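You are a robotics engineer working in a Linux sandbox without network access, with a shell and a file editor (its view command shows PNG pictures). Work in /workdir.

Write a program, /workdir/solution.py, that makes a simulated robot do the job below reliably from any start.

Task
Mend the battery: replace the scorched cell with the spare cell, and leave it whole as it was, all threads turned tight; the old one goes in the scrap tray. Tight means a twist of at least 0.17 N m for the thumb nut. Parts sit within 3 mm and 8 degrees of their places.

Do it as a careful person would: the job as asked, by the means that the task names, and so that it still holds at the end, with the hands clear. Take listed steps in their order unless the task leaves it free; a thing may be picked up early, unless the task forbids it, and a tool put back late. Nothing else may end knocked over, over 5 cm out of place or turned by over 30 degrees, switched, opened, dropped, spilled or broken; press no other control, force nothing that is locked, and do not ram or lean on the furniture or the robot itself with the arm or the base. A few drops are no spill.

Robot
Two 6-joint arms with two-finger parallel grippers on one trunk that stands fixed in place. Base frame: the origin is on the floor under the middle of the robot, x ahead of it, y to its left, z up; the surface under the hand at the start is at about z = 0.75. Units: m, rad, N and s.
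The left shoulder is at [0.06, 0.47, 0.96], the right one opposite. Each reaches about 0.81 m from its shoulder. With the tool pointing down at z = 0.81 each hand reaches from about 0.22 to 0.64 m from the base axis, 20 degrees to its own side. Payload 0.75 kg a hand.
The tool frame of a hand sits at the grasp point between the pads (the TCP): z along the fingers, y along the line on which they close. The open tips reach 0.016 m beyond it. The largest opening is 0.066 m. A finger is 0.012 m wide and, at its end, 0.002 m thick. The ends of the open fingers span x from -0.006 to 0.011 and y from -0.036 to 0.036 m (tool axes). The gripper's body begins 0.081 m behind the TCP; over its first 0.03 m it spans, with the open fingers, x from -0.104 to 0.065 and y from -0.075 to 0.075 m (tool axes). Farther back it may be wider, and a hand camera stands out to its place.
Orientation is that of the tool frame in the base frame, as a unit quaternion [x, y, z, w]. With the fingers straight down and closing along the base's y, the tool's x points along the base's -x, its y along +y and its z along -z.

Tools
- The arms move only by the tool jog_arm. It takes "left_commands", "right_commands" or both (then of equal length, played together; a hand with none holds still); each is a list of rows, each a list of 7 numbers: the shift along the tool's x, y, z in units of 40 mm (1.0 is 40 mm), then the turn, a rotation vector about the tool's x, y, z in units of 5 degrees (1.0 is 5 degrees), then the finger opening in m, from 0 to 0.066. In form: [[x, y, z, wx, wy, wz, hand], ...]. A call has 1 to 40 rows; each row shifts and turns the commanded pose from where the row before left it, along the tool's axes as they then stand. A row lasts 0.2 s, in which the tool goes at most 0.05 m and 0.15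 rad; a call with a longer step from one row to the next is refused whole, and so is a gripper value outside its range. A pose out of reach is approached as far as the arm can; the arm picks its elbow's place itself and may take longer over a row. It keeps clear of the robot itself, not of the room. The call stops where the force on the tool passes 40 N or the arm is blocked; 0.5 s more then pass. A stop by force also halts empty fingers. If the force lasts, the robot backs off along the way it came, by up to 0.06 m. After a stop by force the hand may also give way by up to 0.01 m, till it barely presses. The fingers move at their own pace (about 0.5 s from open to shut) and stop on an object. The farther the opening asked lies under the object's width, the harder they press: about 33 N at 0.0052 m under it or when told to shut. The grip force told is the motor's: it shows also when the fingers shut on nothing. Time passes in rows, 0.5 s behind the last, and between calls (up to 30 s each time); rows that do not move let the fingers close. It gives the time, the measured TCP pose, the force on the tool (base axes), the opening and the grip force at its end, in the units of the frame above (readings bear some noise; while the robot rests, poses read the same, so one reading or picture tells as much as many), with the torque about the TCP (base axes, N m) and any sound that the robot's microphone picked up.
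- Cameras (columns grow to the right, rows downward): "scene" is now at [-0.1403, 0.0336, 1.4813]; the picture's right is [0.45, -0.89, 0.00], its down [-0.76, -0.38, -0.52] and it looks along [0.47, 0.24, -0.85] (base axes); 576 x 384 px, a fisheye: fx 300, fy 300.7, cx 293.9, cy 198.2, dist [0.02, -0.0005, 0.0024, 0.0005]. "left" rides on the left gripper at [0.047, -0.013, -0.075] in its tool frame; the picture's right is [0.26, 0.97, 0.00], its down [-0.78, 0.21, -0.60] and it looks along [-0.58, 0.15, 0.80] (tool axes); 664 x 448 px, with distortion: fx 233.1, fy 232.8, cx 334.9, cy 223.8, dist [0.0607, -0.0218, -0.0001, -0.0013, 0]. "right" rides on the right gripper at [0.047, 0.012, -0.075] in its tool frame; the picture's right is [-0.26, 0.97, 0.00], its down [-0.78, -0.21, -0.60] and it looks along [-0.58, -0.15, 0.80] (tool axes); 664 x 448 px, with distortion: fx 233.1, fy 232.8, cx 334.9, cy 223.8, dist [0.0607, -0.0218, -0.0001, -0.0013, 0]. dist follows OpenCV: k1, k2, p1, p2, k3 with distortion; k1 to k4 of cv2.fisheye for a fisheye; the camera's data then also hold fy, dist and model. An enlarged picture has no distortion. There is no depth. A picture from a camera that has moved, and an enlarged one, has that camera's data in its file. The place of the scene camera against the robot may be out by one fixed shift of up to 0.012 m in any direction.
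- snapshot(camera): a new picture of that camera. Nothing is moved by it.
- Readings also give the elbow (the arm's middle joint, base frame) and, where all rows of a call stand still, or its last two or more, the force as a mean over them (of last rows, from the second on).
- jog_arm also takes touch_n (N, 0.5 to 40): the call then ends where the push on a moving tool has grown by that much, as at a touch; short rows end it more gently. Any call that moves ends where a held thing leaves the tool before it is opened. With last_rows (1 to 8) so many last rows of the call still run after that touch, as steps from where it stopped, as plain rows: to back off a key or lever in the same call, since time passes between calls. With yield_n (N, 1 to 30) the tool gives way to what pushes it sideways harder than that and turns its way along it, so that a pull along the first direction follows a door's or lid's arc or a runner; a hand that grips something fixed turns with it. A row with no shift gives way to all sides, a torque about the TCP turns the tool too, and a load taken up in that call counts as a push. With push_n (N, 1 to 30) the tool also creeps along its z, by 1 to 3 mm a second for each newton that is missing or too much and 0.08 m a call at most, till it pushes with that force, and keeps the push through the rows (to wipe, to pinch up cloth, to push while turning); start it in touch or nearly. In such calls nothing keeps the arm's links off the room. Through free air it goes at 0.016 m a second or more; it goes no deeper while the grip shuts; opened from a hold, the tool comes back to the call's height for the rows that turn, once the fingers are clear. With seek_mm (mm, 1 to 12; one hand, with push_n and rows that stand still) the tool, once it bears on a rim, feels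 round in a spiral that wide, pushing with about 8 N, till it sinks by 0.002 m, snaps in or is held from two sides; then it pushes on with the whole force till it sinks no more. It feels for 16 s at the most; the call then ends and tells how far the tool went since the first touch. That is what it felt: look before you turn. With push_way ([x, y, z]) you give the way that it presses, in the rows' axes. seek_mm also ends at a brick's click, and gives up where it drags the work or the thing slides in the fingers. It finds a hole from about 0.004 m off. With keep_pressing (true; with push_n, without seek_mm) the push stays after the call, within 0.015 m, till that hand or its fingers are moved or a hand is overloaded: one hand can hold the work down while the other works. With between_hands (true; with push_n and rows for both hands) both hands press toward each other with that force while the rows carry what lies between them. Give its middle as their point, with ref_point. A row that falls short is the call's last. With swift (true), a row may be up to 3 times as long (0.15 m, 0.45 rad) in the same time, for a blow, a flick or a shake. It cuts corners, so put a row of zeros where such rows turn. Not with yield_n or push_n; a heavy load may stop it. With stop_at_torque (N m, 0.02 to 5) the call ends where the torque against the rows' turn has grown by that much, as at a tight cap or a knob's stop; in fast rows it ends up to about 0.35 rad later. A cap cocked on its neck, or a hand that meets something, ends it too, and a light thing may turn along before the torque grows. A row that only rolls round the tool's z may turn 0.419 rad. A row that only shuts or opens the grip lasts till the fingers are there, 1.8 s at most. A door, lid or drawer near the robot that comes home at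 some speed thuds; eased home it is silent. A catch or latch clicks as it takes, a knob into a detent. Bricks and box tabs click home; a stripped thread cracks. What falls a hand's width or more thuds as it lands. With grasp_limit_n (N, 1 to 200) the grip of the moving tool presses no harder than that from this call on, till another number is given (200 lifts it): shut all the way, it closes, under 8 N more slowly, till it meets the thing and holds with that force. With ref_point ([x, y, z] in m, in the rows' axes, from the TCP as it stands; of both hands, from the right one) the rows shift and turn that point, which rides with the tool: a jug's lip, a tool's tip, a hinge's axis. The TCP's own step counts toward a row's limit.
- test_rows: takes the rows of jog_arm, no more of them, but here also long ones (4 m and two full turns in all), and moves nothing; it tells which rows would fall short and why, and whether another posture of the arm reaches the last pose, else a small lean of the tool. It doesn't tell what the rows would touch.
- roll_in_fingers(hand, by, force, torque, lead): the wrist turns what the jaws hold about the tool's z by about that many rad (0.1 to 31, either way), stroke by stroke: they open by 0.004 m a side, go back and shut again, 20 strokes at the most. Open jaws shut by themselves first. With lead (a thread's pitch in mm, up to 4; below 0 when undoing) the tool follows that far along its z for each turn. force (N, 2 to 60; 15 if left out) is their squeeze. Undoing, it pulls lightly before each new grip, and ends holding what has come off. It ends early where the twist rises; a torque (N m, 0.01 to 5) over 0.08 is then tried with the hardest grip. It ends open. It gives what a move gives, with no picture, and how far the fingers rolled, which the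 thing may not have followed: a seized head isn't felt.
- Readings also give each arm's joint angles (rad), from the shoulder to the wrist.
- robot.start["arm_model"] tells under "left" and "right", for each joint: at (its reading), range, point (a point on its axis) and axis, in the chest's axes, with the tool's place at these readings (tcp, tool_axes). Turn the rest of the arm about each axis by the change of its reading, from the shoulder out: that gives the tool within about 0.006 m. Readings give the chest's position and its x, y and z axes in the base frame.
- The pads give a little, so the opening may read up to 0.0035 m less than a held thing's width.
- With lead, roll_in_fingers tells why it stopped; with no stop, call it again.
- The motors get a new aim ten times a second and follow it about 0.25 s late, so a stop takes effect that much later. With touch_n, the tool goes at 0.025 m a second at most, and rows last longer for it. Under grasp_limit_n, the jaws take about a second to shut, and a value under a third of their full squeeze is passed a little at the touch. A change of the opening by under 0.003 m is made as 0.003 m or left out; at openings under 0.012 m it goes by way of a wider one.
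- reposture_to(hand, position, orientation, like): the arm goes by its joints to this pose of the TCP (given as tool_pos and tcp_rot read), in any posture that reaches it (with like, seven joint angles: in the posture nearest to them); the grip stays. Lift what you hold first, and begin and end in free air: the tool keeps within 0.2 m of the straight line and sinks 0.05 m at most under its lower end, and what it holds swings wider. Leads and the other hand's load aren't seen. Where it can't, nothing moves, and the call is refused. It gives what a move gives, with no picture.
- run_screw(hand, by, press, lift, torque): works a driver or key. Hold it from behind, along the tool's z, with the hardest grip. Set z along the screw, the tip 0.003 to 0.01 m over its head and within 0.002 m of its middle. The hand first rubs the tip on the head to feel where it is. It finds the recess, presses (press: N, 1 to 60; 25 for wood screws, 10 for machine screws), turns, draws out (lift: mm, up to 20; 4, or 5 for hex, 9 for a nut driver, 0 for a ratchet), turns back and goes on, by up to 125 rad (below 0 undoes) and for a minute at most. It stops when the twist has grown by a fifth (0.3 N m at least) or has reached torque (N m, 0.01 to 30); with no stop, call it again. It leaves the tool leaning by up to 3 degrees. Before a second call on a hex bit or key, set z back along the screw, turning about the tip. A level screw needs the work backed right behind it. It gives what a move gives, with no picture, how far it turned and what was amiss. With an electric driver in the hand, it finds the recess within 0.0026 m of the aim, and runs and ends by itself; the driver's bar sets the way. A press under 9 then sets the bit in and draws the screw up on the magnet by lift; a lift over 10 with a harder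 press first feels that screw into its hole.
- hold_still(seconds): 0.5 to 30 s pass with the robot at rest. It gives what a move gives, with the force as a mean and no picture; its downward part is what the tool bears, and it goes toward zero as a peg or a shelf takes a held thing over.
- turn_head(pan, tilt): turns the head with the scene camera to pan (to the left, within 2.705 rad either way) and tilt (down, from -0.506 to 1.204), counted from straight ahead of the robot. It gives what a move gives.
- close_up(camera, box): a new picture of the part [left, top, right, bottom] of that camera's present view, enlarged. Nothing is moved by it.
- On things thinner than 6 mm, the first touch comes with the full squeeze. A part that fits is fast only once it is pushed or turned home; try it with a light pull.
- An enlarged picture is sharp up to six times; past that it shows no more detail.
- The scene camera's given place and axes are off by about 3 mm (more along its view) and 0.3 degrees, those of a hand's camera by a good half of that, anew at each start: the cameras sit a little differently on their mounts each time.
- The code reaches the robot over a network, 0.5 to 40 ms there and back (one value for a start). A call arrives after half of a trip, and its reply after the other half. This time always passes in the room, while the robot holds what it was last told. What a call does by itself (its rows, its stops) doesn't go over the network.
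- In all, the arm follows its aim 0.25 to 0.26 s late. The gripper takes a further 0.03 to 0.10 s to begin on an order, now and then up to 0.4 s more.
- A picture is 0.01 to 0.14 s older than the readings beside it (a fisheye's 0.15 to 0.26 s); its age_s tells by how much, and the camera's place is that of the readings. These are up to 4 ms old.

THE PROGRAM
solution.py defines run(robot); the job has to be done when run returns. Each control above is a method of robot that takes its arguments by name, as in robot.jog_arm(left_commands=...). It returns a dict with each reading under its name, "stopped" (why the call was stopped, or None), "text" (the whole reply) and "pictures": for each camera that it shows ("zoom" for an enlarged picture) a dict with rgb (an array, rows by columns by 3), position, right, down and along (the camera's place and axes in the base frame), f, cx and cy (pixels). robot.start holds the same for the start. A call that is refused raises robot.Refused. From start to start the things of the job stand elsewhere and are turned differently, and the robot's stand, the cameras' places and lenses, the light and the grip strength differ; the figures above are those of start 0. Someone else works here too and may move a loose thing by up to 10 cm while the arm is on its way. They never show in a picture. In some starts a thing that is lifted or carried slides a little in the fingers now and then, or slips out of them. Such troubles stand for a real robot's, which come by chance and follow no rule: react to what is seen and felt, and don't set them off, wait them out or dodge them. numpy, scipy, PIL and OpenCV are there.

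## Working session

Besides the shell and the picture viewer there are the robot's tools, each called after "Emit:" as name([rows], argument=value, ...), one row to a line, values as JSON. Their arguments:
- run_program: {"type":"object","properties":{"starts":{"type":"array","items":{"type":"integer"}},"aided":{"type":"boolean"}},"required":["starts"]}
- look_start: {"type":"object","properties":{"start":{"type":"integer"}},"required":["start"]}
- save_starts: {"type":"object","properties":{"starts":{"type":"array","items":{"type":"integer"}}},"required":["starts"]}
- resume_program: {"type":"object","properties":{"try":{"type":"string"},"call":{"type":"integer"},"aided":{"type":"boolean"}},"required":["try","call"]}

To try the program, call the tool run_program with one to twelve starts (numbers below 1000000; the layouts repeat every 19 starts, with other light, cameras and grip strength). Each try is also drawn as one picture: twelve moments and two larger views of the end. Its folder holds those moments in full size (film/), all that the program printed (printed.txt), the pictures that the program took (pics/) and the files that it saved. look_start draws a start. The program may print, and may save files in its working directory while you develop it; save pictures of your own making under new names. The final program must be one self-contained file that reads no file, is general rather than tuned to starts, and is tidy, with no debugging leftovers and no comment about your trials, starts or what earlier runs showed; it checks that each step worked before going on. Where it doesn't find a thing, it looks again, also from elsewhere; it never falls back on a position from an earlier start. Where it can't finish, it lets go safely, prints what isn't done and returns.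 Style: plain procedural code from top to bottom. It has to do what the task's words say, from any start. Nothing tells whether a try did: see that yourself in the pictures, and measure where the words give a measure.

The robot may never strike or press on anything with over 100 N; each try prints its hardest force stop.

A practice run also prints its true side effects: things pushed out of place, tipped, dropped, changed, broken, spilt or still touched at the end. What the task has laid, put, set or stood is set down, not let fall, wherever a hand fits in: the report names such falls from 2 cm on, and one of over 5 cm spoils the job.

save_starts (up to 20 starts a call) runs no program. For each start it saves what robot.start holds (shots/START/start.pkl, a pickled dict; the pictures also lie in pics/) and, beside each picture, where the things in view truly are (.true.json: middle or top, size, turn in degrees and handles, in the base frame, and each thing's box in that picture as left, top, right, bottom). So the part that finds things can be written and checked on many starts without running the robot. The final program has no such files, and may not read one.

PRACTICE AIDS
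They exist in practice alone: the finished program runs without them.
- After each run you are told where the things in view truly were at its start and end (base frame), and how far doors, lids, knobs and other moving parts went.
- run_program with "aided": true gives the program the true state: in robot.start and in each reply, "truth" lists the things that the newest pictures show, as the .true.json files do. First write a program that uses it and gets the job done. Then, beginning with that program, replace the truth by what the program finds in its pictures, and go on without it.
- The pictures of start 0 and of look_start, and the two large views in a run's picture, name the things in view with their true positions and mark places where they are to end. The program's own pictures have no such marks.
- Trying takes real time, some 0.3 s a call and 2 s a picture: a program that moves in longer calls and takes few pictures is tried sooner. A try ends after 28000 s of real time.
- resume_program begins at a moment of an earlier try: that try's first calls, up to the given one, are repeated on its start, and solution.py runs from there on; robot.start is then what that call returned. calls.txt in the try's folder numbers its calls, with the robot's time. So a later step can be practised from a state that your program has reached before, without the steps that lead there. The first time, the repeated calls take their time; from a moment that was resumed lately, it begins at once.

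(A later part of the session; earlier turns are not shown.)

```bash
cd /workdir; cat src/g_survey.py src/h_plan.py
```

```text
# ---------------------------------------------------------------- finding the things

# The colour by which each kind of thing is sought, the height at which it shows, and its area there (mm2).
SIGNS = {"mat": ("teal", MAT_TOP, (15000, 80000)), "holder": ("blue", 0.81, (2500, 30000)),
         "tray": ("red", 0.77, (5000, 20000)), "lid": ("blue", 0.765, (3000, 14000)),
         "nut": ("black", 0.765, (200, 1100)), "cell": (None, 0.762, (150, 2500))}


def surface(p):
    """The height of what a thing at p rests on."""
    for name in ("tray", "mat"):
        if name in WORLD:
            floor = WORLD[name]["shape"][0]
            if np.all(np.abs(carry(inv(at(name)), p)[:2]) < floor["half"][:2]):
                return at(name)[2, 3] + floor["z"][1]
    return TABLE_TOP


def resting(p, direction=0.0, height=0.0, lean=0.0):
    return pose([p[0], p[1], surface([*p[:2], 0]) + height * MM], about_z(direction) @ about_y(lean))


def standing(p, lean=0.0):
    return resting(p, 0, CELL_LENGTH / 2, lean)


def lying(p, direction):
    return resting(p, direction, CELL_RADIUS, np.pi / 2)


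def guesses(name, view, middle, direction):
    """The poses in which a thing might make a patch with this middle and direction."""
    kind = WORLD[name]["kind"]
    both = (direction, direction + np.pi)
    across = heading(np.sign(np.sin(direction)) * A([np.sin(direction), -np.cos(direction)]))
    if kind == "cell":
        eye = camera_pose(view)[:3, 3]
        foot = middle + (eye - middle) * 0.022 / (eye - middle)[2]
        return [standing(foot), standing(foot, np.pi)] + [lying(middle, way) for way in both]
    if kind == "mat":
        return [pose(middle, about_z(way + np.pi / 2)) for way in both]
    if kind == "tray":
        return [pose([*middle[:2], TABLE_TOP], about_z(direction))]
    return [resting(middle, across + flip) for flip in ((0, np.pi) if kind == "lid" else (0,))]


def search(view, name):
    """Tries the patches in a picture that might be the thing. Tells whether one is."""
    colour, height, areas = SIGNS[WORLD[name]["kind"]]
    found = patches(view, colour or WORLD[name]["shape"][0]["colour"], height, areas, but=riders(name))
    for middle, direction in found[:6]:
        views = [view if areas[1] > 5000 else close_up(view["node"], middle, 0.07)]
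        if best_guess(views, name, guesses(name, view, middle, direction), ON_A_SURFACE):
            return True
    return False


def overview():
    for side in SIDES:
        park(side)
    picture("scene")
    return close_up("scene", carry(at("mat"), [0, 0.11, 0]), 0.37)


def look_over(side, x, y):
    """Looks down from high over a point of the mat, if that hand gets there."""
    point = carry(at("mat"), [x, y, 0.2])
    T = min((tool(point, yaw, tilt) for yaw in YAWS for tilt in (0, -30 * DEG)), key=lambda T: strain(side, T))
    if not fits(side, T, OPEN):
        return False
    park(OTHER[side])
    travel(side, T)
    return shown(look(side, reaches=FAR)["mat"])


def outlooks():
    """Pictures of the work place, each from another side."""
    yield overview()
    for side in SIDES:
        for x, y in ((-0.05, 0), (0.1, 0), (-0.05, 0.25), (0.1, 0.25)):
            if not riders(side)[1:] and look_over(side, x, y):
                yield NOW[side + " view"]


def find(name, view=None):
    WORLD[name]["on"] = None
    place(name, NOWHERE)
    if not (view and search(view, name)) and not any(search(view, name) for view in outlooks()):
        raise RuntimeError(f"the {name} was not found")


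def map_free_space(view):
    """Notes for each point of the plan how far the bare mat or the bare table reaches round it."""
    rgb, X = from_above(view, MAT_TOP)
    out = (np.abs(carry(inv(at("mat")), X))[..., :2] - MAT[0]["half"][:2]).max(-1)
    mat = (colour_maps(np.maximum(rgb, 0))[..., COLOURS.index("teal")] > 0.5) & (out < 0)
    shade = rgb / np.median(rgb[(out > 0.01) & (out < 0.04)], 0)
    table = (np.ptp(shade, axis=-1) < 0.12) & (np.abs(shade.mean(-1) - 1) < 0.25) & (out > 0) & (out < 0.2)
    NOW["free"] = PLAN_STEP * sum(cv2.distanceTransform(np.uint8(bare), cv2.DIST_L2, 5) for bare in (mat, table))


def survey():
    """Checks that the loose things are where they were, and searches for those that are not."""
    view = overview()
    map_free_space(view)
    loose = [name for name in things() if not WORLD[name]["on"]]
    lost = [name for name in loose if not best_guess([view], name, [at(name)], ON_A_SURFACE, NEAR)]
    for name in lost:
        find(name, view)


def add(name, kind, shape, on=None, T=None):
    WORLD[name] = dict(kind=kind, shape=shape, on=on, T=at(on) @ T if on else NOWHERE)


def in_pack(y, z, lean=0.0):
    return pose(A([0, y, z]) * MM, about_y(lean))


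def in_slot(k):
    """A cell in a slot, from the red post on; plus and minus point up by turns, as the labels say."""
    return in_pack(SLOTS[k], SLOT_FLOOR + CELL_LENGTH / 2, np.pi * (k % 2))


def begin(robot):
    """Takes both hands up and aside, out of the scene camera's way."""
    NOW.update(robot.start, robot=robot)
    for side in SIDES:
        WORLD[side] = dict(T=reading(side))
        ARMS[side] = dict(aim=reading(side), gap=OPEN, error=np.zeros(6), bias=np.zeros(6), mount=None)
    for side in SIDES:
        high = pose([*at(side)[:2, 3], parked(side)[2, 3]], at(side)[:3, :3])
        move(side, drawn_in(side, high), parked(side))


def find_all():
    add("mat", "mat", MAT)
    for pan in (0.0, 0.5, -0.5):
        note(NOW["robot"].turn_head(pan=pan, tilt=0.95))
        WORLD.pop("scene", None)
        if search(picture("scene"), "mat"):
            break
    else:
        raise RuntimeError("the mat was not found")
    view = overview()
    fit([view], ["mat"], {"mat": ON_A_SURFACE, "scene": SCENE_SPREAD})
    WORLD["surroundings"] = dict(T=at("mat"), solid=SURROUNDINGS)
    add("holder", "holder", HOLDER)
    for k, name in enumerate(CELLS):
        add(name, "cell", cell_shape("green"), "holder", in_slot(k))
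    add("board", "lid", BOARD, "holder", in_pack(0, POST_TOP))
    add("cover", "cover", COVER, "board", in_pack(0, 2))
    for name, y in NUTS.items():
        add(name, "nut", NUT, "holder", in_pack(y, COVER_TOP))
    add("tray", "tray", TRAY)
    add("spare cell", "cell", cell_shape("green"))
    for name in ("holder", "tray", "spare cell"):
        find(name, view)
    map_free_space(view)
    for side, y in (("left", 0.12), ("right", -0.03)):
        if not any(look_over(side, x, y) for x in (-0.05, -0.1, 0.0)):
            raise RuntimeError(f"the {side} hand's camera does not find the mat")


# ---------------------------------------------------------------- planning how to move a thing

# Width of each kind of thing where it is held, and the opening with which the fingers go round it.
WIDTH = {"nut": 0.0245, "lid": 0.0254, "cell": 0.018}
OPENING = {"nut": 0.04, "lid": 0.042, "cell": 0.033}
PAD = (2.5, 0, 12)


def nut_hand(T, yaw, tilt):
    return tool(carry(T, [0, 0, 9.5 * MM]), yaw, tilt, PAD if tilt else (0, 0, 11))


def hands(name, T, in_the_pack):
    """The poses of a hand that holds a thing at T, each with a label for how the thing then sits in it."""
    kind, axis = WORLD[name]["kind"], T[:3, 2]
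    if kind == "nut":
        return [(tilt, nut_hand(T, yaw, tilt * DEG)) for tilt in (0, -15, -30) for yaw in YAWS]
    if kind == "lid":
        return [((yaw, tilt), T @ tool(A([0, 0, 17.5 * MM]), yaw * DEG, tilt * DEG, PAD))
                for yaw in (0, 180) for tilt in (-30, -20, -10, 0, 10, 20)]
    found = []
    for tilt in np.arange(-30 if in_the_pack else -80, 31, 10) * DEG:
        for yaw in YAWS if abs(axis[2]) > 0.7 else heading(axis) + A([0, np.pi]):
            x, _, z = axis @ tool(T[:3, 3], yaw, tilt)[:3, :3]
            point = T[:3, 3] - np.clip(8 * z, -1, 1) * 0.016 * axis
            found.append((round(np.arctan2(x, z) / (10 * DEG)) % 36, tool(point, yaw, tilt, PAD)))
    return found


def ways(name, T, in_the_pack, wanted=None):
    """For each side and hold of a thing at T, the easiest pose of the hand that has room, and its strain."""
    options = [(strain(side, H), (side, hold), H) for hold, H in hands(name, T, in_the_pack) for side in SIDES
               if wanted is None or (side, hold) in wanted]
    found = {}
    for cost, way, H in sorted(options, key=lambda option: option[0]):
        if cost < np.inf and way not in found and fits(way[0], H, OPENING[WORLD[name]["kind"]], riders(name)):
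            found[way] = (cost, H)
    return found


def spots(name, rest):
    """Free places for a thing that rests as rest(point) says: the roomiest in each 3 cm square, and their costs."""
    X, size, block = outline(name), 60, 15
    R = rest(np.zeros(2))[:3, :3]
    foot = WORLD[name]["shape"][0]["points"] @ R.T
    kernel = np.zeros((2 * size + 1,) * 2, np.uint8)
    cv2.fillConvexPoly(kernel, cv2.convexHull(np.int32(np.round(foot[:, 1::-1] / PLAN_STEP) + size)), 1)
    clear = cv2.erode(NOW["free"], kernel)
    found = []
    for i in range(0, clear.shape[0], block):
        for j in range(0, clear.shape[1], block):
            part = clear[i:i + block, j:j + block]
            T = rest(PLAN[i:i + block, j:j + block].reshape(-1, 2)[part.argmax()])
            if part.max() > 0.006:
                gap = min(part.max(), room(carry(above(T, 0.03), X), riders(name)),
                          distance(carry(T, X), riders(name) + ["mat"]).min())
                far = np.linalg.norm(T[:2, 3] - at(name)[:2, 3])
                if gap > 0.005:
                    found.append(("mat", T, 0.015 / gap + 4 * far + (surface(T[:3, 3]) < MAT_TOP - MM)))
    return sorted(found, key=lambda spot: spot[2])[:80]


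def aside(name):
    """Places to put a thing down for a while."""
    if WORLD[name]["kind"] == "cell":
        return spots(name, standing) + spots(name, lambda p: standing(p, np.pi))
    return spots(name, lambda p: resting(p, heading(at(name)[:3, 0])))


def plan(name, goals):
    """The next leg on the easiest route to one of the goals (each what it rests on, a pose and a cost).

    Gives the side, the hand's pose on the thing, what it is to rest on, its pose there, and whether that is a goal."""
    here = ways(name, at(name), WORLD[name]["on"] == "holder")
    legs, onward = [], {}
    for base, T, extra in goals:
        for way, (cost, H) in ways(name, T, base == "holder").items():
            onward[way] = min(onward.get(way, np.inf), cost + extra)
            if way in here:
                legs.append((here[way][0] + cost + extra, way, H, base, True))
    for base, T, extra in aside(name) if not legs else ():
        there = ways(name, T, False, {*here, *onward})
        remaining = min((there[way][0] + onward[way] for way in there if way in onward), default=np.inf)
        legs += [(here[way][0] + there[way][0] + extra + remaining, way, there[way][1], base, False)
                 for way in there if way in here and remaining < np.inf]
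    if not legs:
        raise RuntimeError(f"no hand has a way to move the {name}")
    _, way, H, base, last = min(legs, key=lambda leg: leg[0])
    hold = inv(at(name)) @ here[way][1]
    return way[0], hold, base, H @ inv(hold), last
```

```bash
cd /workdir; cat src/i_handle.py src/j_nuts.py; cat dev/dbg.py dev/build.py dev/lg.sh dev/ov.py dev/errfit.py; cat solution.py
```

```text
# ---------------------------------------------------------------- taking and setting down

# How deep each kind of thing goes into its seat in the pack.
DEPTH = {"nut": 0.002, "lid": (STUD_TOP - POST_TOP) * MM, "cell": (SLOT_TOP - SLOT_FLOOR) * MM}


def spread(name):
    on = WORLD[name]["on"]
    return IN_HAND if on in SIDES else IN_THE_PACK if on else ON_A_SURFACE


def check(side, name, reaches=NEAR, zoom=(), also=()):
    """Measures a thing and the hand anew by the hand's camera; zoom gives heights over the thing to enlarge."""
    free = {other: spread(other) for other in ("holder", *also, name) if other != "mat"}
    ends = [(carry(at(name), [0, y * MM, 0]), 0.025) for y in POSTS] if name == "board" and zoom else []
    tally = look(side, free, ends + [(at(name)[:3, 3] + height * UP, 0.025) for height in zoom], reaches)
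    if not shown(np.sum([tally[other] for other in riders(name)], 0)):
        raise Mishap(f"the {name} is not where it was thought to be")
    for other in also:
        if tally[other][1] > 30 and not shown(tally[other]):
            raise Mishap(f"the {other} is not where it was thought to be")


def reach(side, name, hold):
    """Brings the open fingers round a thing; hold is the hand's pose on it."""
    park(OTHER[side])
    ARMS[side]["gap"] = OPEN
    travel(side, above(at(name) @ hold, 0.04))
    check(side, name, FAR)
    ARMS[side]["gap"] = OPENING[WORLD[name]["kind"]]
    for _ in range(3):
        move(side, above(at(name) @ hold, 0.035))
        check(side, name, zoom=[0])
        if np.linalg.norm(between(at(side), at(name) @ hold)[:2]) < 0.003:
            break
    move(side, above(at(name) @ hold, 0.03), at(name) @ hold, pace=0.008)
    check(side, name, CLOSE, zoom=[0])
    settle(side, at(name) @ hold)
    rest(side)


def holding(side, name):
    return ARMS[side]["gap"] == 0 and -0.004 < NOW[side + "_finger_gap"] - WIDTH[WORLD[name]["kind"]] < 0.002


def grasp(side, name):
    grip(side, 0)
    if not holding(side, name):
        raise Mishap(f"the {side} hand did not get hold of the {name}")


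def lift(side, name):
    WORLD[name]["on"] = side
    move(side, above(at(side), 0.04), pace=0.008, touching=True)
    if not holding(side, name):
        raise Mishap(f"the {name} slipped out")
    check(side, name, zoom=[0])


def set_down(side, name, base, seat):
    """Lowers a held thing till it rests; seat is its pose there, seen from the base."""
    def hand(height):
        return above(at(base) @ seat, height) @ inv(at(name)) @ at(side)

    depth = DEPTH[WORLD[name]["kind"]] if base == "holder" else 0
    travel(side, hand(depth + 0.025))
    check(side, name, also=[base])
    for _ in range(4):
        settle(side, hand(depth + 0.005), across=0.6 if depth else 2)
        check(side, name, CLOSE, zoom=[0], also=[base])
        if np.linalg.norm(between(at(name), at(base) @ seat)[:2]) < (0.8 if depth else 3) * MM:
            break
    move(side, hand(-0.002), pace=0.005, touching=True)
    check(side, name, CLOSE, zoom=[0], also=[base])


def release(side, name, base, seat):
    grip(side, OPENING[WORLD[name]["kind"]])
    WORLD[name]["on"] = base if base == "holder" else None
    place(name, at(base) @ seat)
    move(side, above(at(side), 0.04), pace=0.01)
    check(side, name, zoom=[0])


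def bring(name, goals):
    """Moves a thing to one of its goals, from hand to hand by way of the mat where it must."""
    for _ in range(4):
        side, hold, base, T, last = plan(name, goals())
        seat = inv(at(base)) @ T
        reach(side, name, hold)
        grasp(side, name)
        lift(side, name)
        set_down(side, name, base, seat)
        release(side, name, base, seat)
        if last:
            return


# ---------------------------------------------------------------- turning the nuts

THREAD_TURNS, PITCH = 5.2, 1 * MM


def turning_room(name):
    """The side, the lean of its hand and the range of yaws with which a nut is best turned."""
    options = []
    for side in SIDES:
        yaws = heading(at(name)[:3, 3] - SHOULDER[side]) + np.arange(-162, 163, 6) * DEG
        for tilt in np.arange(0, -36, -5) * DEG:
            free = [fits(side, nut_hand(at(name), yaw, tilt), OPENING["nut"], [name]) for yaw in yaws]
            steps = np.diff(np.r_[0, free, 0])
            for first, end in zip(np.flatnonzero(steps > 0), np.flatnonzero(steps < 0)):
                options.append((yaws[end - 1] - yaws[first] + 2 * tilt, side, tilt, yaws[first], yaws[end - 1]))
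    if not options or max(options)[0] < 0:
        raise RuntimeError(f"no hand has room to turn the {name}")
    return max(options)[1:]


def sweep(side, name, tilt, first, last, step=0.41, **options):
    """Takes the hand round the nut from one yaw to another. Tells whether it got there."""
    if not tilt:
        return roll(side, last - first, step, **options)
    yaws = np.linspace(first, last, int(abs(last - first) / min(step, 0.11)) + 2)[1:]
    return move(side, *[nut_hand(at(name), yaw, tilt) for yaw in yaws], touching=ARMS[side]["gap"] == 0, **options)


def nut_height(name):
    return carry(inv(at("holder")), at(name)[:3, 3])[2] - COVER_TOP * MM


def set_nut_height(name, height):
    place(name, at("holder") @ in_pack(NUTS[name], COVER_TOP + height / MM))


def take_anew(side, name, tilt, first, last):
    """Lets go of the nut, goes back round it and grips it again."""
    grip(side, OPENING["nut"])
    sweep(side, name, tilt, first, last)
    check(side, name, CLOSE, zoom=[0])
    T = nut_hand(at(name), last, tilt)
    if tilt or np.abs(between(at(side), T)[:3]).max() > 1.5 * MM:
        settle(side, T, across=1)
        rest(side)
    grasp(side, name)


def unscrew(name):
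    """Turns a nut off its thread and ends holding it."""
    side, tilt, low, high = turning_room(name)
    reach(side, name, inv(at(name)) @ nut_hand(at(name), low, tilt))
    grasp(side, name)
    turns = nut_height(name) / PITCH
    while True:
        sweep(side, name, tilt, low, high)
        turns += (high - low) / (2 * np.pi)
        set_nut_height(name, min(nut_height(name) + (high - low) / (2 * np.pi) * PITCH, 5 * MM))
        if turns > THREAD_TURNS + 0.4:
            return side
        take_anew(side, name, tilt, high, low)


"""Development wrapper: logging, overlays, truth comparison, checkpoints."""
import os, sys, pickle, time, traceback
import numpy as np, cv2
sys.path.insert(0,'/workdir/dev')
import build, types
core=types.ModuleType('core'); SRC=build.build()
open('core_used.py','w').write(SRC) if 'runs' in os.getcwd() else None
exec(compile(SRC,'core_used.py','exec'),core.__dict__)
globals().update({k:v for k,v in core.__dict__.items() if not k.startswith('__')})
np.set_printoptions(precision=2,suppress=True,linewidth=220)
U=np.repeat([MM,DEG],3)
S=dict(calls=0,pic=0,depth=0,truth={},out=None,t0=time.time())
def log(*a):
    if S['out'] is None: S['out']=open('out.txt','a')
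    print('%4d %6.1f'%(S['calls'],NOW.get('time',0))+'  '*S['depth'],*a,file=S['out'],flush=True)
class Spy:
    def __init__(s,r): s.r=r; s.start=r.start; s.Refused=r.Refused
    def __getattr__(s,n):
        f=getattr(s.r,n)
        def g(**k):
            r=f(**k); S['calls']+=1
            for t in r.get('truth') or []: S['truth'][t['name']+('' if t['name'] not in('thumb nut','lithium cell') else str(round(t['centre'][1],2)))]=t
            if r.get('truth'): S['last_truth']=r['truth']
            if r.get('stopped'): log('STOPPED',n,r['stopped'])
            snd=[l for l in r['text'].split('\n') if 'sound' in l.lower() or 'heard' in l.lower()]
            if snd: log('SOUND',snd)
            return r
        return g
def overlay(view,scale=1):
    im=cv2.resize(np.clip(view['rgb'],0,255).astype(np.uint8),None,fx=scale,fy=scale,interpolation=cv2.INTER_CUBIC)
    if 'lines' not in view: return im
    l=view['lines']; u=l['u']+(l['miss']*l['grain'])[:,None]*l['n']
    for p,f,m in zip(u,l['found'],l['miss']):
        c=(0,255,0) if f and abs(m)<1.2 else (255,160,0) if f else (255,0,255)
        cv2.circle(im,tuple(np.round(((p+0.5)*scale-0.5)*16).astype(int).tolist()),12,c,-1,cv2.LINE_AA,4)
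    return im
def poses(): return {k:dict(T=v['T'].copy(),on=v.get('on'),kind=v.get('kind'),col=v['shape'][0]['colour'] if v.get('shape') else None) for k,v in WORLD.items()}
def keep(views,tag=''):
    os.makedirs('ov',exist_ok=True); n=S['pic']; S['pic']+=1
    for i,v in enumerate(views):
        cv2.imwrite('ov/%03d_%d.jpg'%(n,i),overlay(v)[...,::-1],[cv2.IMWRITE_JPEG_QUALITY,88])
    vs=[dict({k:x for k,x in v.items() if k not in('lines','free')},rgb=cv2.imencode('.png',np.clip(v['rgb']+0.5,0,255).astype(np.uint8))[1]) for v in views]
    pickle.dump(dict(views=vs,world=poses(),before=S.get('before'),tag=tag,now={k:v for k,v in NOW.items() if k.startswith(('left_','right_'))},truth=S.get('last_truth')),open('ov/%03d.pkl'%n,'wb'))
    return n
def wrap(name,before=None,after=None):
    f=getattr(core,name)
    def g(*a,**k):
        ctx=before(*a,**k) if before else None
        S['depth']+=1
        try: r=f(*a,**k)
        finally: S['depth']-=1
        if after: after(r,ctx,*a,**k)
        return r
    setattr(core,name,g); globals()[name]=g
def desc(T):
    z=T[:3,2]; return '(%.1f %.1f %.1f | z-axis az %.0f pol %.1f, x az %.1f)'%(*(T[:3,3]/MM),heading(z)/DEG,np.arccos(np.clip(z[2],-1,1))/DEG,heading(T[:3,0])/DEG)
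def hdesc(side,T):
    return '(%.1f %.1f %.1f yaw %.0f lean %.0f q %s)'%(*(T[:3,3]/MM),heading(np.cross(T[:3,1],UP))/DEG,np.arcsin(np.clip(T[2,0],-1,1))/DEG,np.round(joints_for(side,T)/DEG).astype(int))
def short(n): return n.replace('nut on the ','N').replace(' post','').replace(' cell','')
def fit_after(r,ctx,views,*a,**k): S['views']=views
wrap('fit',None,fit_after)
def look_before(side,*a,**k):
    S['before']=poses(); return S['before']
def rel(W,n): return inv(W[W[n]['on']]['T'])@W[n]['T'] if W[n]['on'] else W[n]['T']
def look_after(r,ctx,side,free=None,*a,**k):
    n=keep(S['views'],side); W=poses()
    ch=' '.join('%s%s'%(short(m),between(rel(ctx,m),rel(W,m))/U) for m in (free or {}))
    log('look#%d'%n,side,'d',between(ctx[side]['T'],at(side))/U,'err',ARMS[side]['error']/U,ch,' '.join('%s %d/%d'%(short(m),*c) for m,c in r.items() if c[1]>3))
wrap('look',look_before,look_after)
def bg_after(r,ctx,views,name,*a,**k):
    c=core.fit(views,riders(name),{name:[1e-3]*6},(3,)) if r else {}
    log('guess#%d'%keep(views,name),name,r,desc(at(name)),' '.join('%s %d/%d'%(short(m),*x) for m,x in c.items()))
wrap('best_guess',None,bg_after)
def state(side):
    return 'F %s Tz %.2f gap %.1f'%(A(NOW[side+'_contact_force']),A(NOW[side+'_wrist_torque'])@reading(side)[:3,2],NOW[side+'_finger_gap']/MM)
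wrap('move',None,lambda r,c,side,*g,**k: log('move',side,len(g),'miss',between(g[-1],at(side))/U,state(side),k or ''))
wrap('travel',lambda side,g:log('travel',side,hdesc(side,g)))
wrap('grip',None,lambda r,c,side,gap: log('grip',side,gap,state(side)))
wrap('plan',lambda *a:time.process_time(),lambda r,c,name,goals: log('PLAN',name,len(goals),r[0],'from',hdesc(r[0],at(name)@r[1]),'to',r[2],hdesc(r[0],r[3]@r[1]),r[4],'cpu %.1f'%(time.process_time()-c)))
def checkpoint(tag):
    st=dict(world=poses(),kinds={k:(v.get('kind'),v['shape'][0]['colour'] if v.get('shape') else None) for k,v in WORLD.items()},arms=ARMS,calls=S['calls'],
            now={k:v for k,v in NOW.items() if k not in('robot','pictures','text','truth')})
    pickle.dump(st,open('cp_%s.pkl'%tag,'wb')); log('CHECKPOINT',tag,'calls',S['calls']); print('checkpoint',tag,S['calls'])
def restore(path,robot=None):
    st=pickle.load(open(path,'rb')); ARMS.update(st['arms']); NOW.update(st['now']); S['calls']=st['calls']
    set_world(st['world'],st['kinds'])
    if robot: NOW['robot']=robot; note(robot.start)
def set_world(W,kinds=None):
    WORLD.clear()
    for k,v in W.items():
        WORLD[k]=dict(v); kind,col=kinds[k] if kinds else (v['kind'],v['col']) if 'kind' in v else ({'board':'lid'}.get(k,'nut' if 'nut' in k else 'cell' if 'cell' in k else k if k in('mat','holder','cover','tray') else None),'green')
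        if kind: WORLD[k].update(kind=kind,shape=core.cell_shape(col) if kind=='cell' else getattr(core,{'lid':'BOARD'}.get(kind,kind.upper())))
        if k=='surroundings': WORLD[k]['solid']=core.SURROUNDINGS
def load_views(path):
    d=pickle.load(open(path,'rb'))
    for v in d['views']:
        v['rgb']=cv2.imdecode(v['rgb'],1).astype(np.float32)
        if v['node']!='scene': v['free']=beside_fingers(v,d['now'][v['node']+'_finger_gap'])
    return d
def guarded(f,robot):
    try: f(Spy(robot))
    except BaseException as e:
        log(traceback.format_exc()); print('EXC',repr(e)[:300])
    log('END real %.0f cpu %.0f'%(time.time()-S['t0'],time.process_time()))

def residuals(views,acc):
    """mean outward miss in mm per owner, piece, edge class"""
    first={}; n=0
    for name in things(): first[name]=n; n+=len(WORLD[name]['shape'])
    for v in views:
        l=v['lines']; eye=camera_pose(v)[:3,3]
        for i in np.flatnonzero(l['found']):
            name=l['owner'][i]; k=l['own'][i]-first[name]; pc=WORLD[name]['shape'][k]; p=l['local'][i]; R=at(name)[:3,:3]
            X=carry(at(name),p); sc=np.linalg.norm(project(v,X+1e-4*l['across'][i])-project(v,X))/1e-4
            ac=l['across'][i]@R; d=p-pc['middle']; sg=np.sign(ac@d)
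            m=-sg*l['miss'][i]*l['grain'][i]/sc/MM
            cls='s' if abs((l['along'][i]@R)[2])>0.5 else 't' if d[2]>0 else 'b'
            if pc['r']<pc['half'][:2].max()-1e-6 and cls!='s': j=np.argmax(np.abs(d[:2])-pc['half'][:2]); cls+='xy'[j]+('+' if d[j]>0 else '-')
            acc.setdefault((WORLD[name]['kind'],k,cls,COLOURS[l['before'][i] if sg>0 else l['after'][i]]+'/'+COLOURS[l['after'][i] if sg>0 else l['before'][i]]),[]).append((m,sg*ac[2],sc*MM))
def show_residuals(acc,kinds=None,least=8):
    for k in sorted(acc):
        a=A(acc[k])
        if len(a)>=least and (not kinds or k[0] in kinds): print(*k,'n',len(a),'out %.2f iqr %.2f zshare %.2f px/mm %.1f'%(np.median(a[:,0]),np.subtract(*np.percentile(a[:,0],[75,25])),a[:,1].mean(),a[:,2].mean()))
wrap('sweep',None,lambda r,c,side,name,tilt,a,b,*x,**k: log('sweep %.0f %.0f -> %.0f'%(tilt/DEG,a/DEG,b/DEG),'miss',between(core.nut_hand(at(name),b,tilt),at(side))/U,state(side),'h %.1f'%(core.nut_height(name)/MM),'pack',desc(at('holder')),k or ''))
wrap('turning_room',None,lambda r,c,name: log('ROOM',name,r[0],A(r[1:])/DEG))
import glob
def build():
    return ''.join(open(f).read() for f in sorted(glob.glob('/workdir/src/*.py'))).rstrip()+'\n'
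if __name__=='__main__':
    open('/workdir/dev/core.py','w').write(build())
#!/bin/bash
# lg.sh run [width]
sed -e 's/nut on the /N/g; s/ post//g; s/  */ /g; s/^ //; s/\[ /[/g; s/ \]/]/g; s/| z-axis az [-0-9]* pol/pol/g' /workdir/runs/$1/out.txt | cut -c1-${2:-250}
import sys,glob,cv2; sys.path.insert(0,'/workdir/dev'); import lib
# usage: ov.py run cols w n[_i] ...
run,cols,w=sys.argv[1],int(sys.argv[2]),int(sys.argv[3]); F=[]
for a in sys.argv[4:]:
    r=run
    if ':' in a: r,a=a.split(':')
    n,_,i=a.partition('_'); F+=sorted(glob.glob('/workdir/runs/%s/ov/%03d_%s.jpg'%(r,int(n),i or '*')))
lib.montage([cv2.imread(f)[...,::-1] for f in F],cols,'/workdir/pics/m.png',size=(w,int(w*448/664)),labels=[f.split('/')[-3][4:]+' '+f.split('/')[-1][:-4] for f in F])
import sys,glob; sys.path.insert(0,'/workdir/dev')
from dbg import *
def data(run,side):
    D=[]
    for f in sorted(glob.glob(f'/workdir/runs/{run}/ov/*.pkl')):
        d=pickle.load(open(f,'rb'))
        if d['tag']!=side: continue
        NOW.update(d['now']); R=reading(side); D.append((joints(side,R),R,d['world'][side]['T'],f[-7:-4]))
    return D
def jac(side,q):
    T=forward(side,q); return A([between(T,forward(side,q+1e-6*e))/1e-6 for e in np.eye(6)]).T
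if __name__=='__main__':
  for run in sys.argv[1:]:
    for side in SIDES:
        D=data(run,side)
        if len(D)<3: continue
        E=A([between(R,T) for q,R,T,n in D]); J=[np.c_[jac(side,q),np.eye(6)[:,:3]] for q,R,T,n in D]
        w=1/A([1*MM]*3+[0.3*DEG]*3); P=np.diag(1/A([2*DEG]*6+[8*MM]*3))
        x=np.linalg.lstsq(np.r_[np.concatenate([j*w[:,None] for j in J]),P],np.r_[(E*w).ravel(),np.zeros(9)],rcond=None)[0]
        print(run,side,'dq',x[:6]/DEG,'shift',x[6:]/MM); last=None
        for (q,R,T,n),e,j in zip(D,E,J):
            if last is None or np.abs(q-last).max()>5*DEG: print('  ',n,np.round(q/DEG).astype(int),'const',(e-E.mean(0))/U,'joint',(e-j@x)/U)
            last=q
import sys; sys.path.insert(0,'/workdir/dev')
from dbg import *
import dbg
def job(robot):
    core.begin(robot); core.find_all(); checkpoint('found')
    for k,name in enumerate(NUTS):
        side=core.unscrew(name); checkpoint('loose%d'%k)
        grip(side,0.04); move(side,above(at(side),0.04))
        core.bring(name,lambda:core.aside(name)); checkpoint('nut%d'%k)
        if k==0: return
def run(robot): guarded(job,robot)
```

View /workdir/start0/pics/000_scene.png

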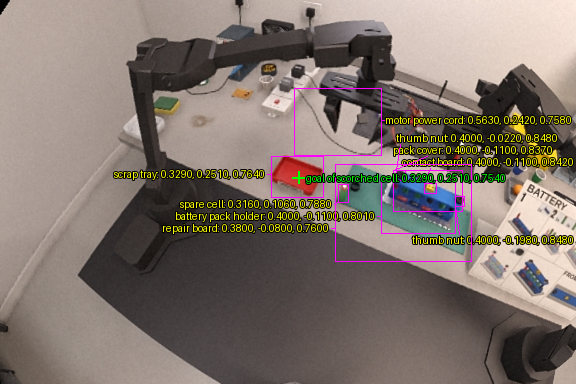

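```bash
cd /workdir; ls runs runs/015_start1 | head -50; dev/lg.sh 015_start1 200 | sed -n 1,200p | grep -v "grip\|move" | cut -c1-220 | tail -40
```

```text
runs:
002_start1
003_start1
004_start1
005_start1
005_start3
006_start1
007_start1
008_start1
009_start1
010_start1
010_start3
010_start5
011_start1
011_start3
012_start1
012_start2
012_start3
012_start4
013_start0
013_start13
013_start17
013_start9
014_start1
014_start12
014_start6
014_start7
015_start1
015_start10
015_start17

runs/015_start1:
calls.txt
core_used.py
cp_found.pkl
cp_loose0.pkl
film
film.png
out.txt
ov
pics
printed.txt
solution.py
43 70.3 look#11 left d [-0.11 0.35 -0.02 -0.01 0.01 -0.01] err [-10.86 -0.46 1.61 -1.68 1.89 2.36] holder[0.13 0.35 0. -0. 0. -0.02] Nred[-0.13 0.24 -0.01 0.01 -0.04 0.02] mat 107/107 holder 74/76 boa
45 75.1 sweep 0 -219 -> 105 miss [-0.42 -0.25 -0.49 -0.02 -0.27 -0.35] F [-3.8 8.7 -0.1] Tz 0.11 gap 23.2 h 2.5 pack (341.4 -60.0 756.0 pol 0.0, x az -0.1) 
47 79.6 sweep 0 105 -> -219 miss [-0.25 -1.4 -1.09 -0.3 -0.42 0.44] F [-1.5 2.1 -0.7] Tz 0.01 gap 40.3 h 3.4 pack (341.4 -60.0 756.0 pol 0.0, x az -0.1) 
49 79.6 look#12 left d [-0.05 0.12 -0.01 -0.05 0.05 0.] err [-10.9 -0.34 1.59 -1.73 1.95 2.36] holder[-0.27 0.29 -0. -0. -0. 0.13] Nred[-0.15 0.22 -0.13 0.01 -0.04 0.02] mat 108/108 holder 78/78 board
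53 86.4 sweep 0 -219 -> 105 miss [0.23 -1.19 1.73 -0.04 -0.37 -0.18] F [5.6 -8.4 3.7] Tz 0.03 gap 23.4 h 3.3 pack (341.1 -59.7 756.0 pol 0.0, x az 0.1) 
55 90.6 sweep 0 105 -> -219 miss [-0.33 -0.67 -0.37 -0.14 -0.44 0.58] F [4.6 -5.9 0.5] Tz 0.03 gap 40.3 h 4.2 pack (341.1 -59.7 756.0 pol 0.0, x az 0.1) 
57 90.6 look#13 left d [0.22 -0.15 0.11 -0.02 0.03 -0.08] err [-10.68 -0.49 1.7 -1.75 1.98 2.28] holder[0.06 0.06 0. 0. 0. -0.02] Nred[-0.17 0.22 -0.02 -0. -0.04 0.02] mat 109/109 holder 78/78 board 4
59 95.5 sweep 0 -219 -> 105 miss [-0.13 -0.6 0.56 -0.16 -0.27 -0.1] F [-1.4 2.1 0.2] Tz 0.00 gap 23.8 h 4.1 pack (341.2 -59.6 756.0 pol 0.0, x az 0.1) 
61 100.0 sweep 0 105 -> -219 miss [-0.41 -0.58 0.3 -0.23 -0.26 0.5] F [2.5 -1.8 -0.5] Tz -0.03 gap 39.7 h 5.0 pack (341.2 -59.6 756.0 pol 0.0, x az 0.1) 
63 100.0 look#14 left d [0.05 -0.01 -0.06 0.03 0.02 0.13] err [-10.64 -0.5 1.64 -1.73 2. 2.42] holder[0.08 0.09 0. -0. 0. 0.07] Nred[-0.29 0.33 -0.21 -0.03 -0.06 0.02] mat 104/112 holder 77/77 board 4
65 104.8 sweep 0 -219 -> 105 miss [0.37 -0.92 1.15 -0.04 -0.32 -0.13] F [-1.6 4.3 0.1] Tz 0.01 gap 23.8 h 4.8 pack (341.3 -59.5 756.0 pol 0.0, x az 0.1) 
65 104.8 CHECKPOINT loose0 calls 65
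67 106.7 PLAN Nred 80 left from (341.1 28.5 866.5 yaw -60 lean -0 q [-58 52 54 3 74 4]) to mat (352.0 92.0 776.5 yaw -60 lean -0 q [-52 52 74 3 54 8]) True cpu 4.0
67 106.7 travel left (341.1 28.5 906.5 yaw -60 lean -0 q [-58 50 50 3 80 4])
69 117.3 look#15 left d [-0.81 -0.13 1.04 -0.08 -0.75 -0.35] err [-11.45 -0.63 2.68 -1.82 1.25 2.05] holder[-0.42 -0.2 -0. -0. -0. -0.23] Nred[-0.1 0.03 -0.71 -0.02 -0.01 0.01] mat 60/62 holder 79/90 
72 118.5 look#16 left d [0.32 -0.29 -1.04 -0.03 0.14 -0.17] err [-11.13 -0.92 1.64 -1.85 1.4 1.89] holder[-0.34 -0.27 -0. -0. -0. -0.34] Nred[-0.01 0.02 0. -0.01 -0.02 0.01] mat 64/69 holder 123/180 c
75 120.6 look#17 left d [0.79 0.29 0.19 0.1 0.14 0.5] err [-10.33 -0.63 1.82 -1.76 1.53 2.39] holder[0.57 0.8 0. 0. 0. 0.17] Nred[0.05 0.04 0.71 -0. -0.01 -0.] mat 69/69 holder 88/136 cover 34/36 Nred
83 127.5 look#18 left d [-0.86 -0.16 -0.02 -0.04 -0.29 -0.27] err [-11.19 -0.79 1.81 -1.8 1.25 2.12] holder[-0.12 -0.44 0. -0. -0. 0.13] Nred[-0.97 0.02 -0.04 0.03 0.87 -0.03] mat 72/73 holder 95/140 
83 127.5 travel left (351.4 93.0 801.1 yaw -60 lean -1 q [-52 49 74 2 57 9])
85 130.5 look#19 left d [1.12 0.17 0.08 -0.13 -0.26 0.89] err [-10.07 -0.63 1.89 -1.95 0.97 3.] holder[-0.85 -3.29 0. 0. -0. -0.79] Nred[-0.27 -0.05 0.53 -0.11 -0.35 -0.04] mat 90/90 holder 6/8 Nred 2
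89 132.7 look#20 left d [0.14 0.13 0.39 0.1 -0.02 -0.01] err [-9.93 -0.5 2.27 -1.85 0.95 2.99] holder[0.53 -1.79 0. 0. -0. 0.32] Nred[0.06 0.05 -0.41 0.14 -0.81 0.01] mat 86/86 holder 7/10 Nred 37/57
92 134.1 look#21 left d [-0.15 0.01 -0.33 -0.01 -0.01 0.08] err [-10.08 -0.48 1.94 -1.87 0.94 3.07] holder[0.16 -0.33 0. 0. -0. 0.06] Nred[0.07 -0. -0.08 0.01 0.26 -0.] mat 83/83 holder 5/8 Nred 27/57
92 134.1 Traceback (most recent call last):
File "/workdir/dev/dbg.py", line 101, in guarded
try: f(Spy(robot))
~^^^^^^^^^^^^
File "solution.py", line 9, in job
core.bring(name,lambda:core.aside(name)); checkpoint('nut%d'%k)
~~~~~~~~~~^^^^^^^^^^^^^^^^^^^^^^^^^^^^^^
File "core_used.py", line 1131, in bring
set_down(side, name, base, seat)
~~~~~~~~^^^^^^^^^^^^^^^^^^^^^^^^
File "core_used.py", line 1112, in set_down
check(side, name, CLOSE, zoom=[0], also=[base])
~~~~~^^^^^^^^^^^^^^^^^^^^^^^^^^^^^^^^^^^^^^^^^^
File "core_used.py", line 1056, in check
raise Mishap(f"the {name} is not where it was thought to be")
core.Mishap: the Nred is not where it was thought to be

92 134.1 END real 287 cpu 13
```

```bash
cd /workdir; python dev/ov.py 015_start1 3 600 19 20 21 17
```

```text
(no output)
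```

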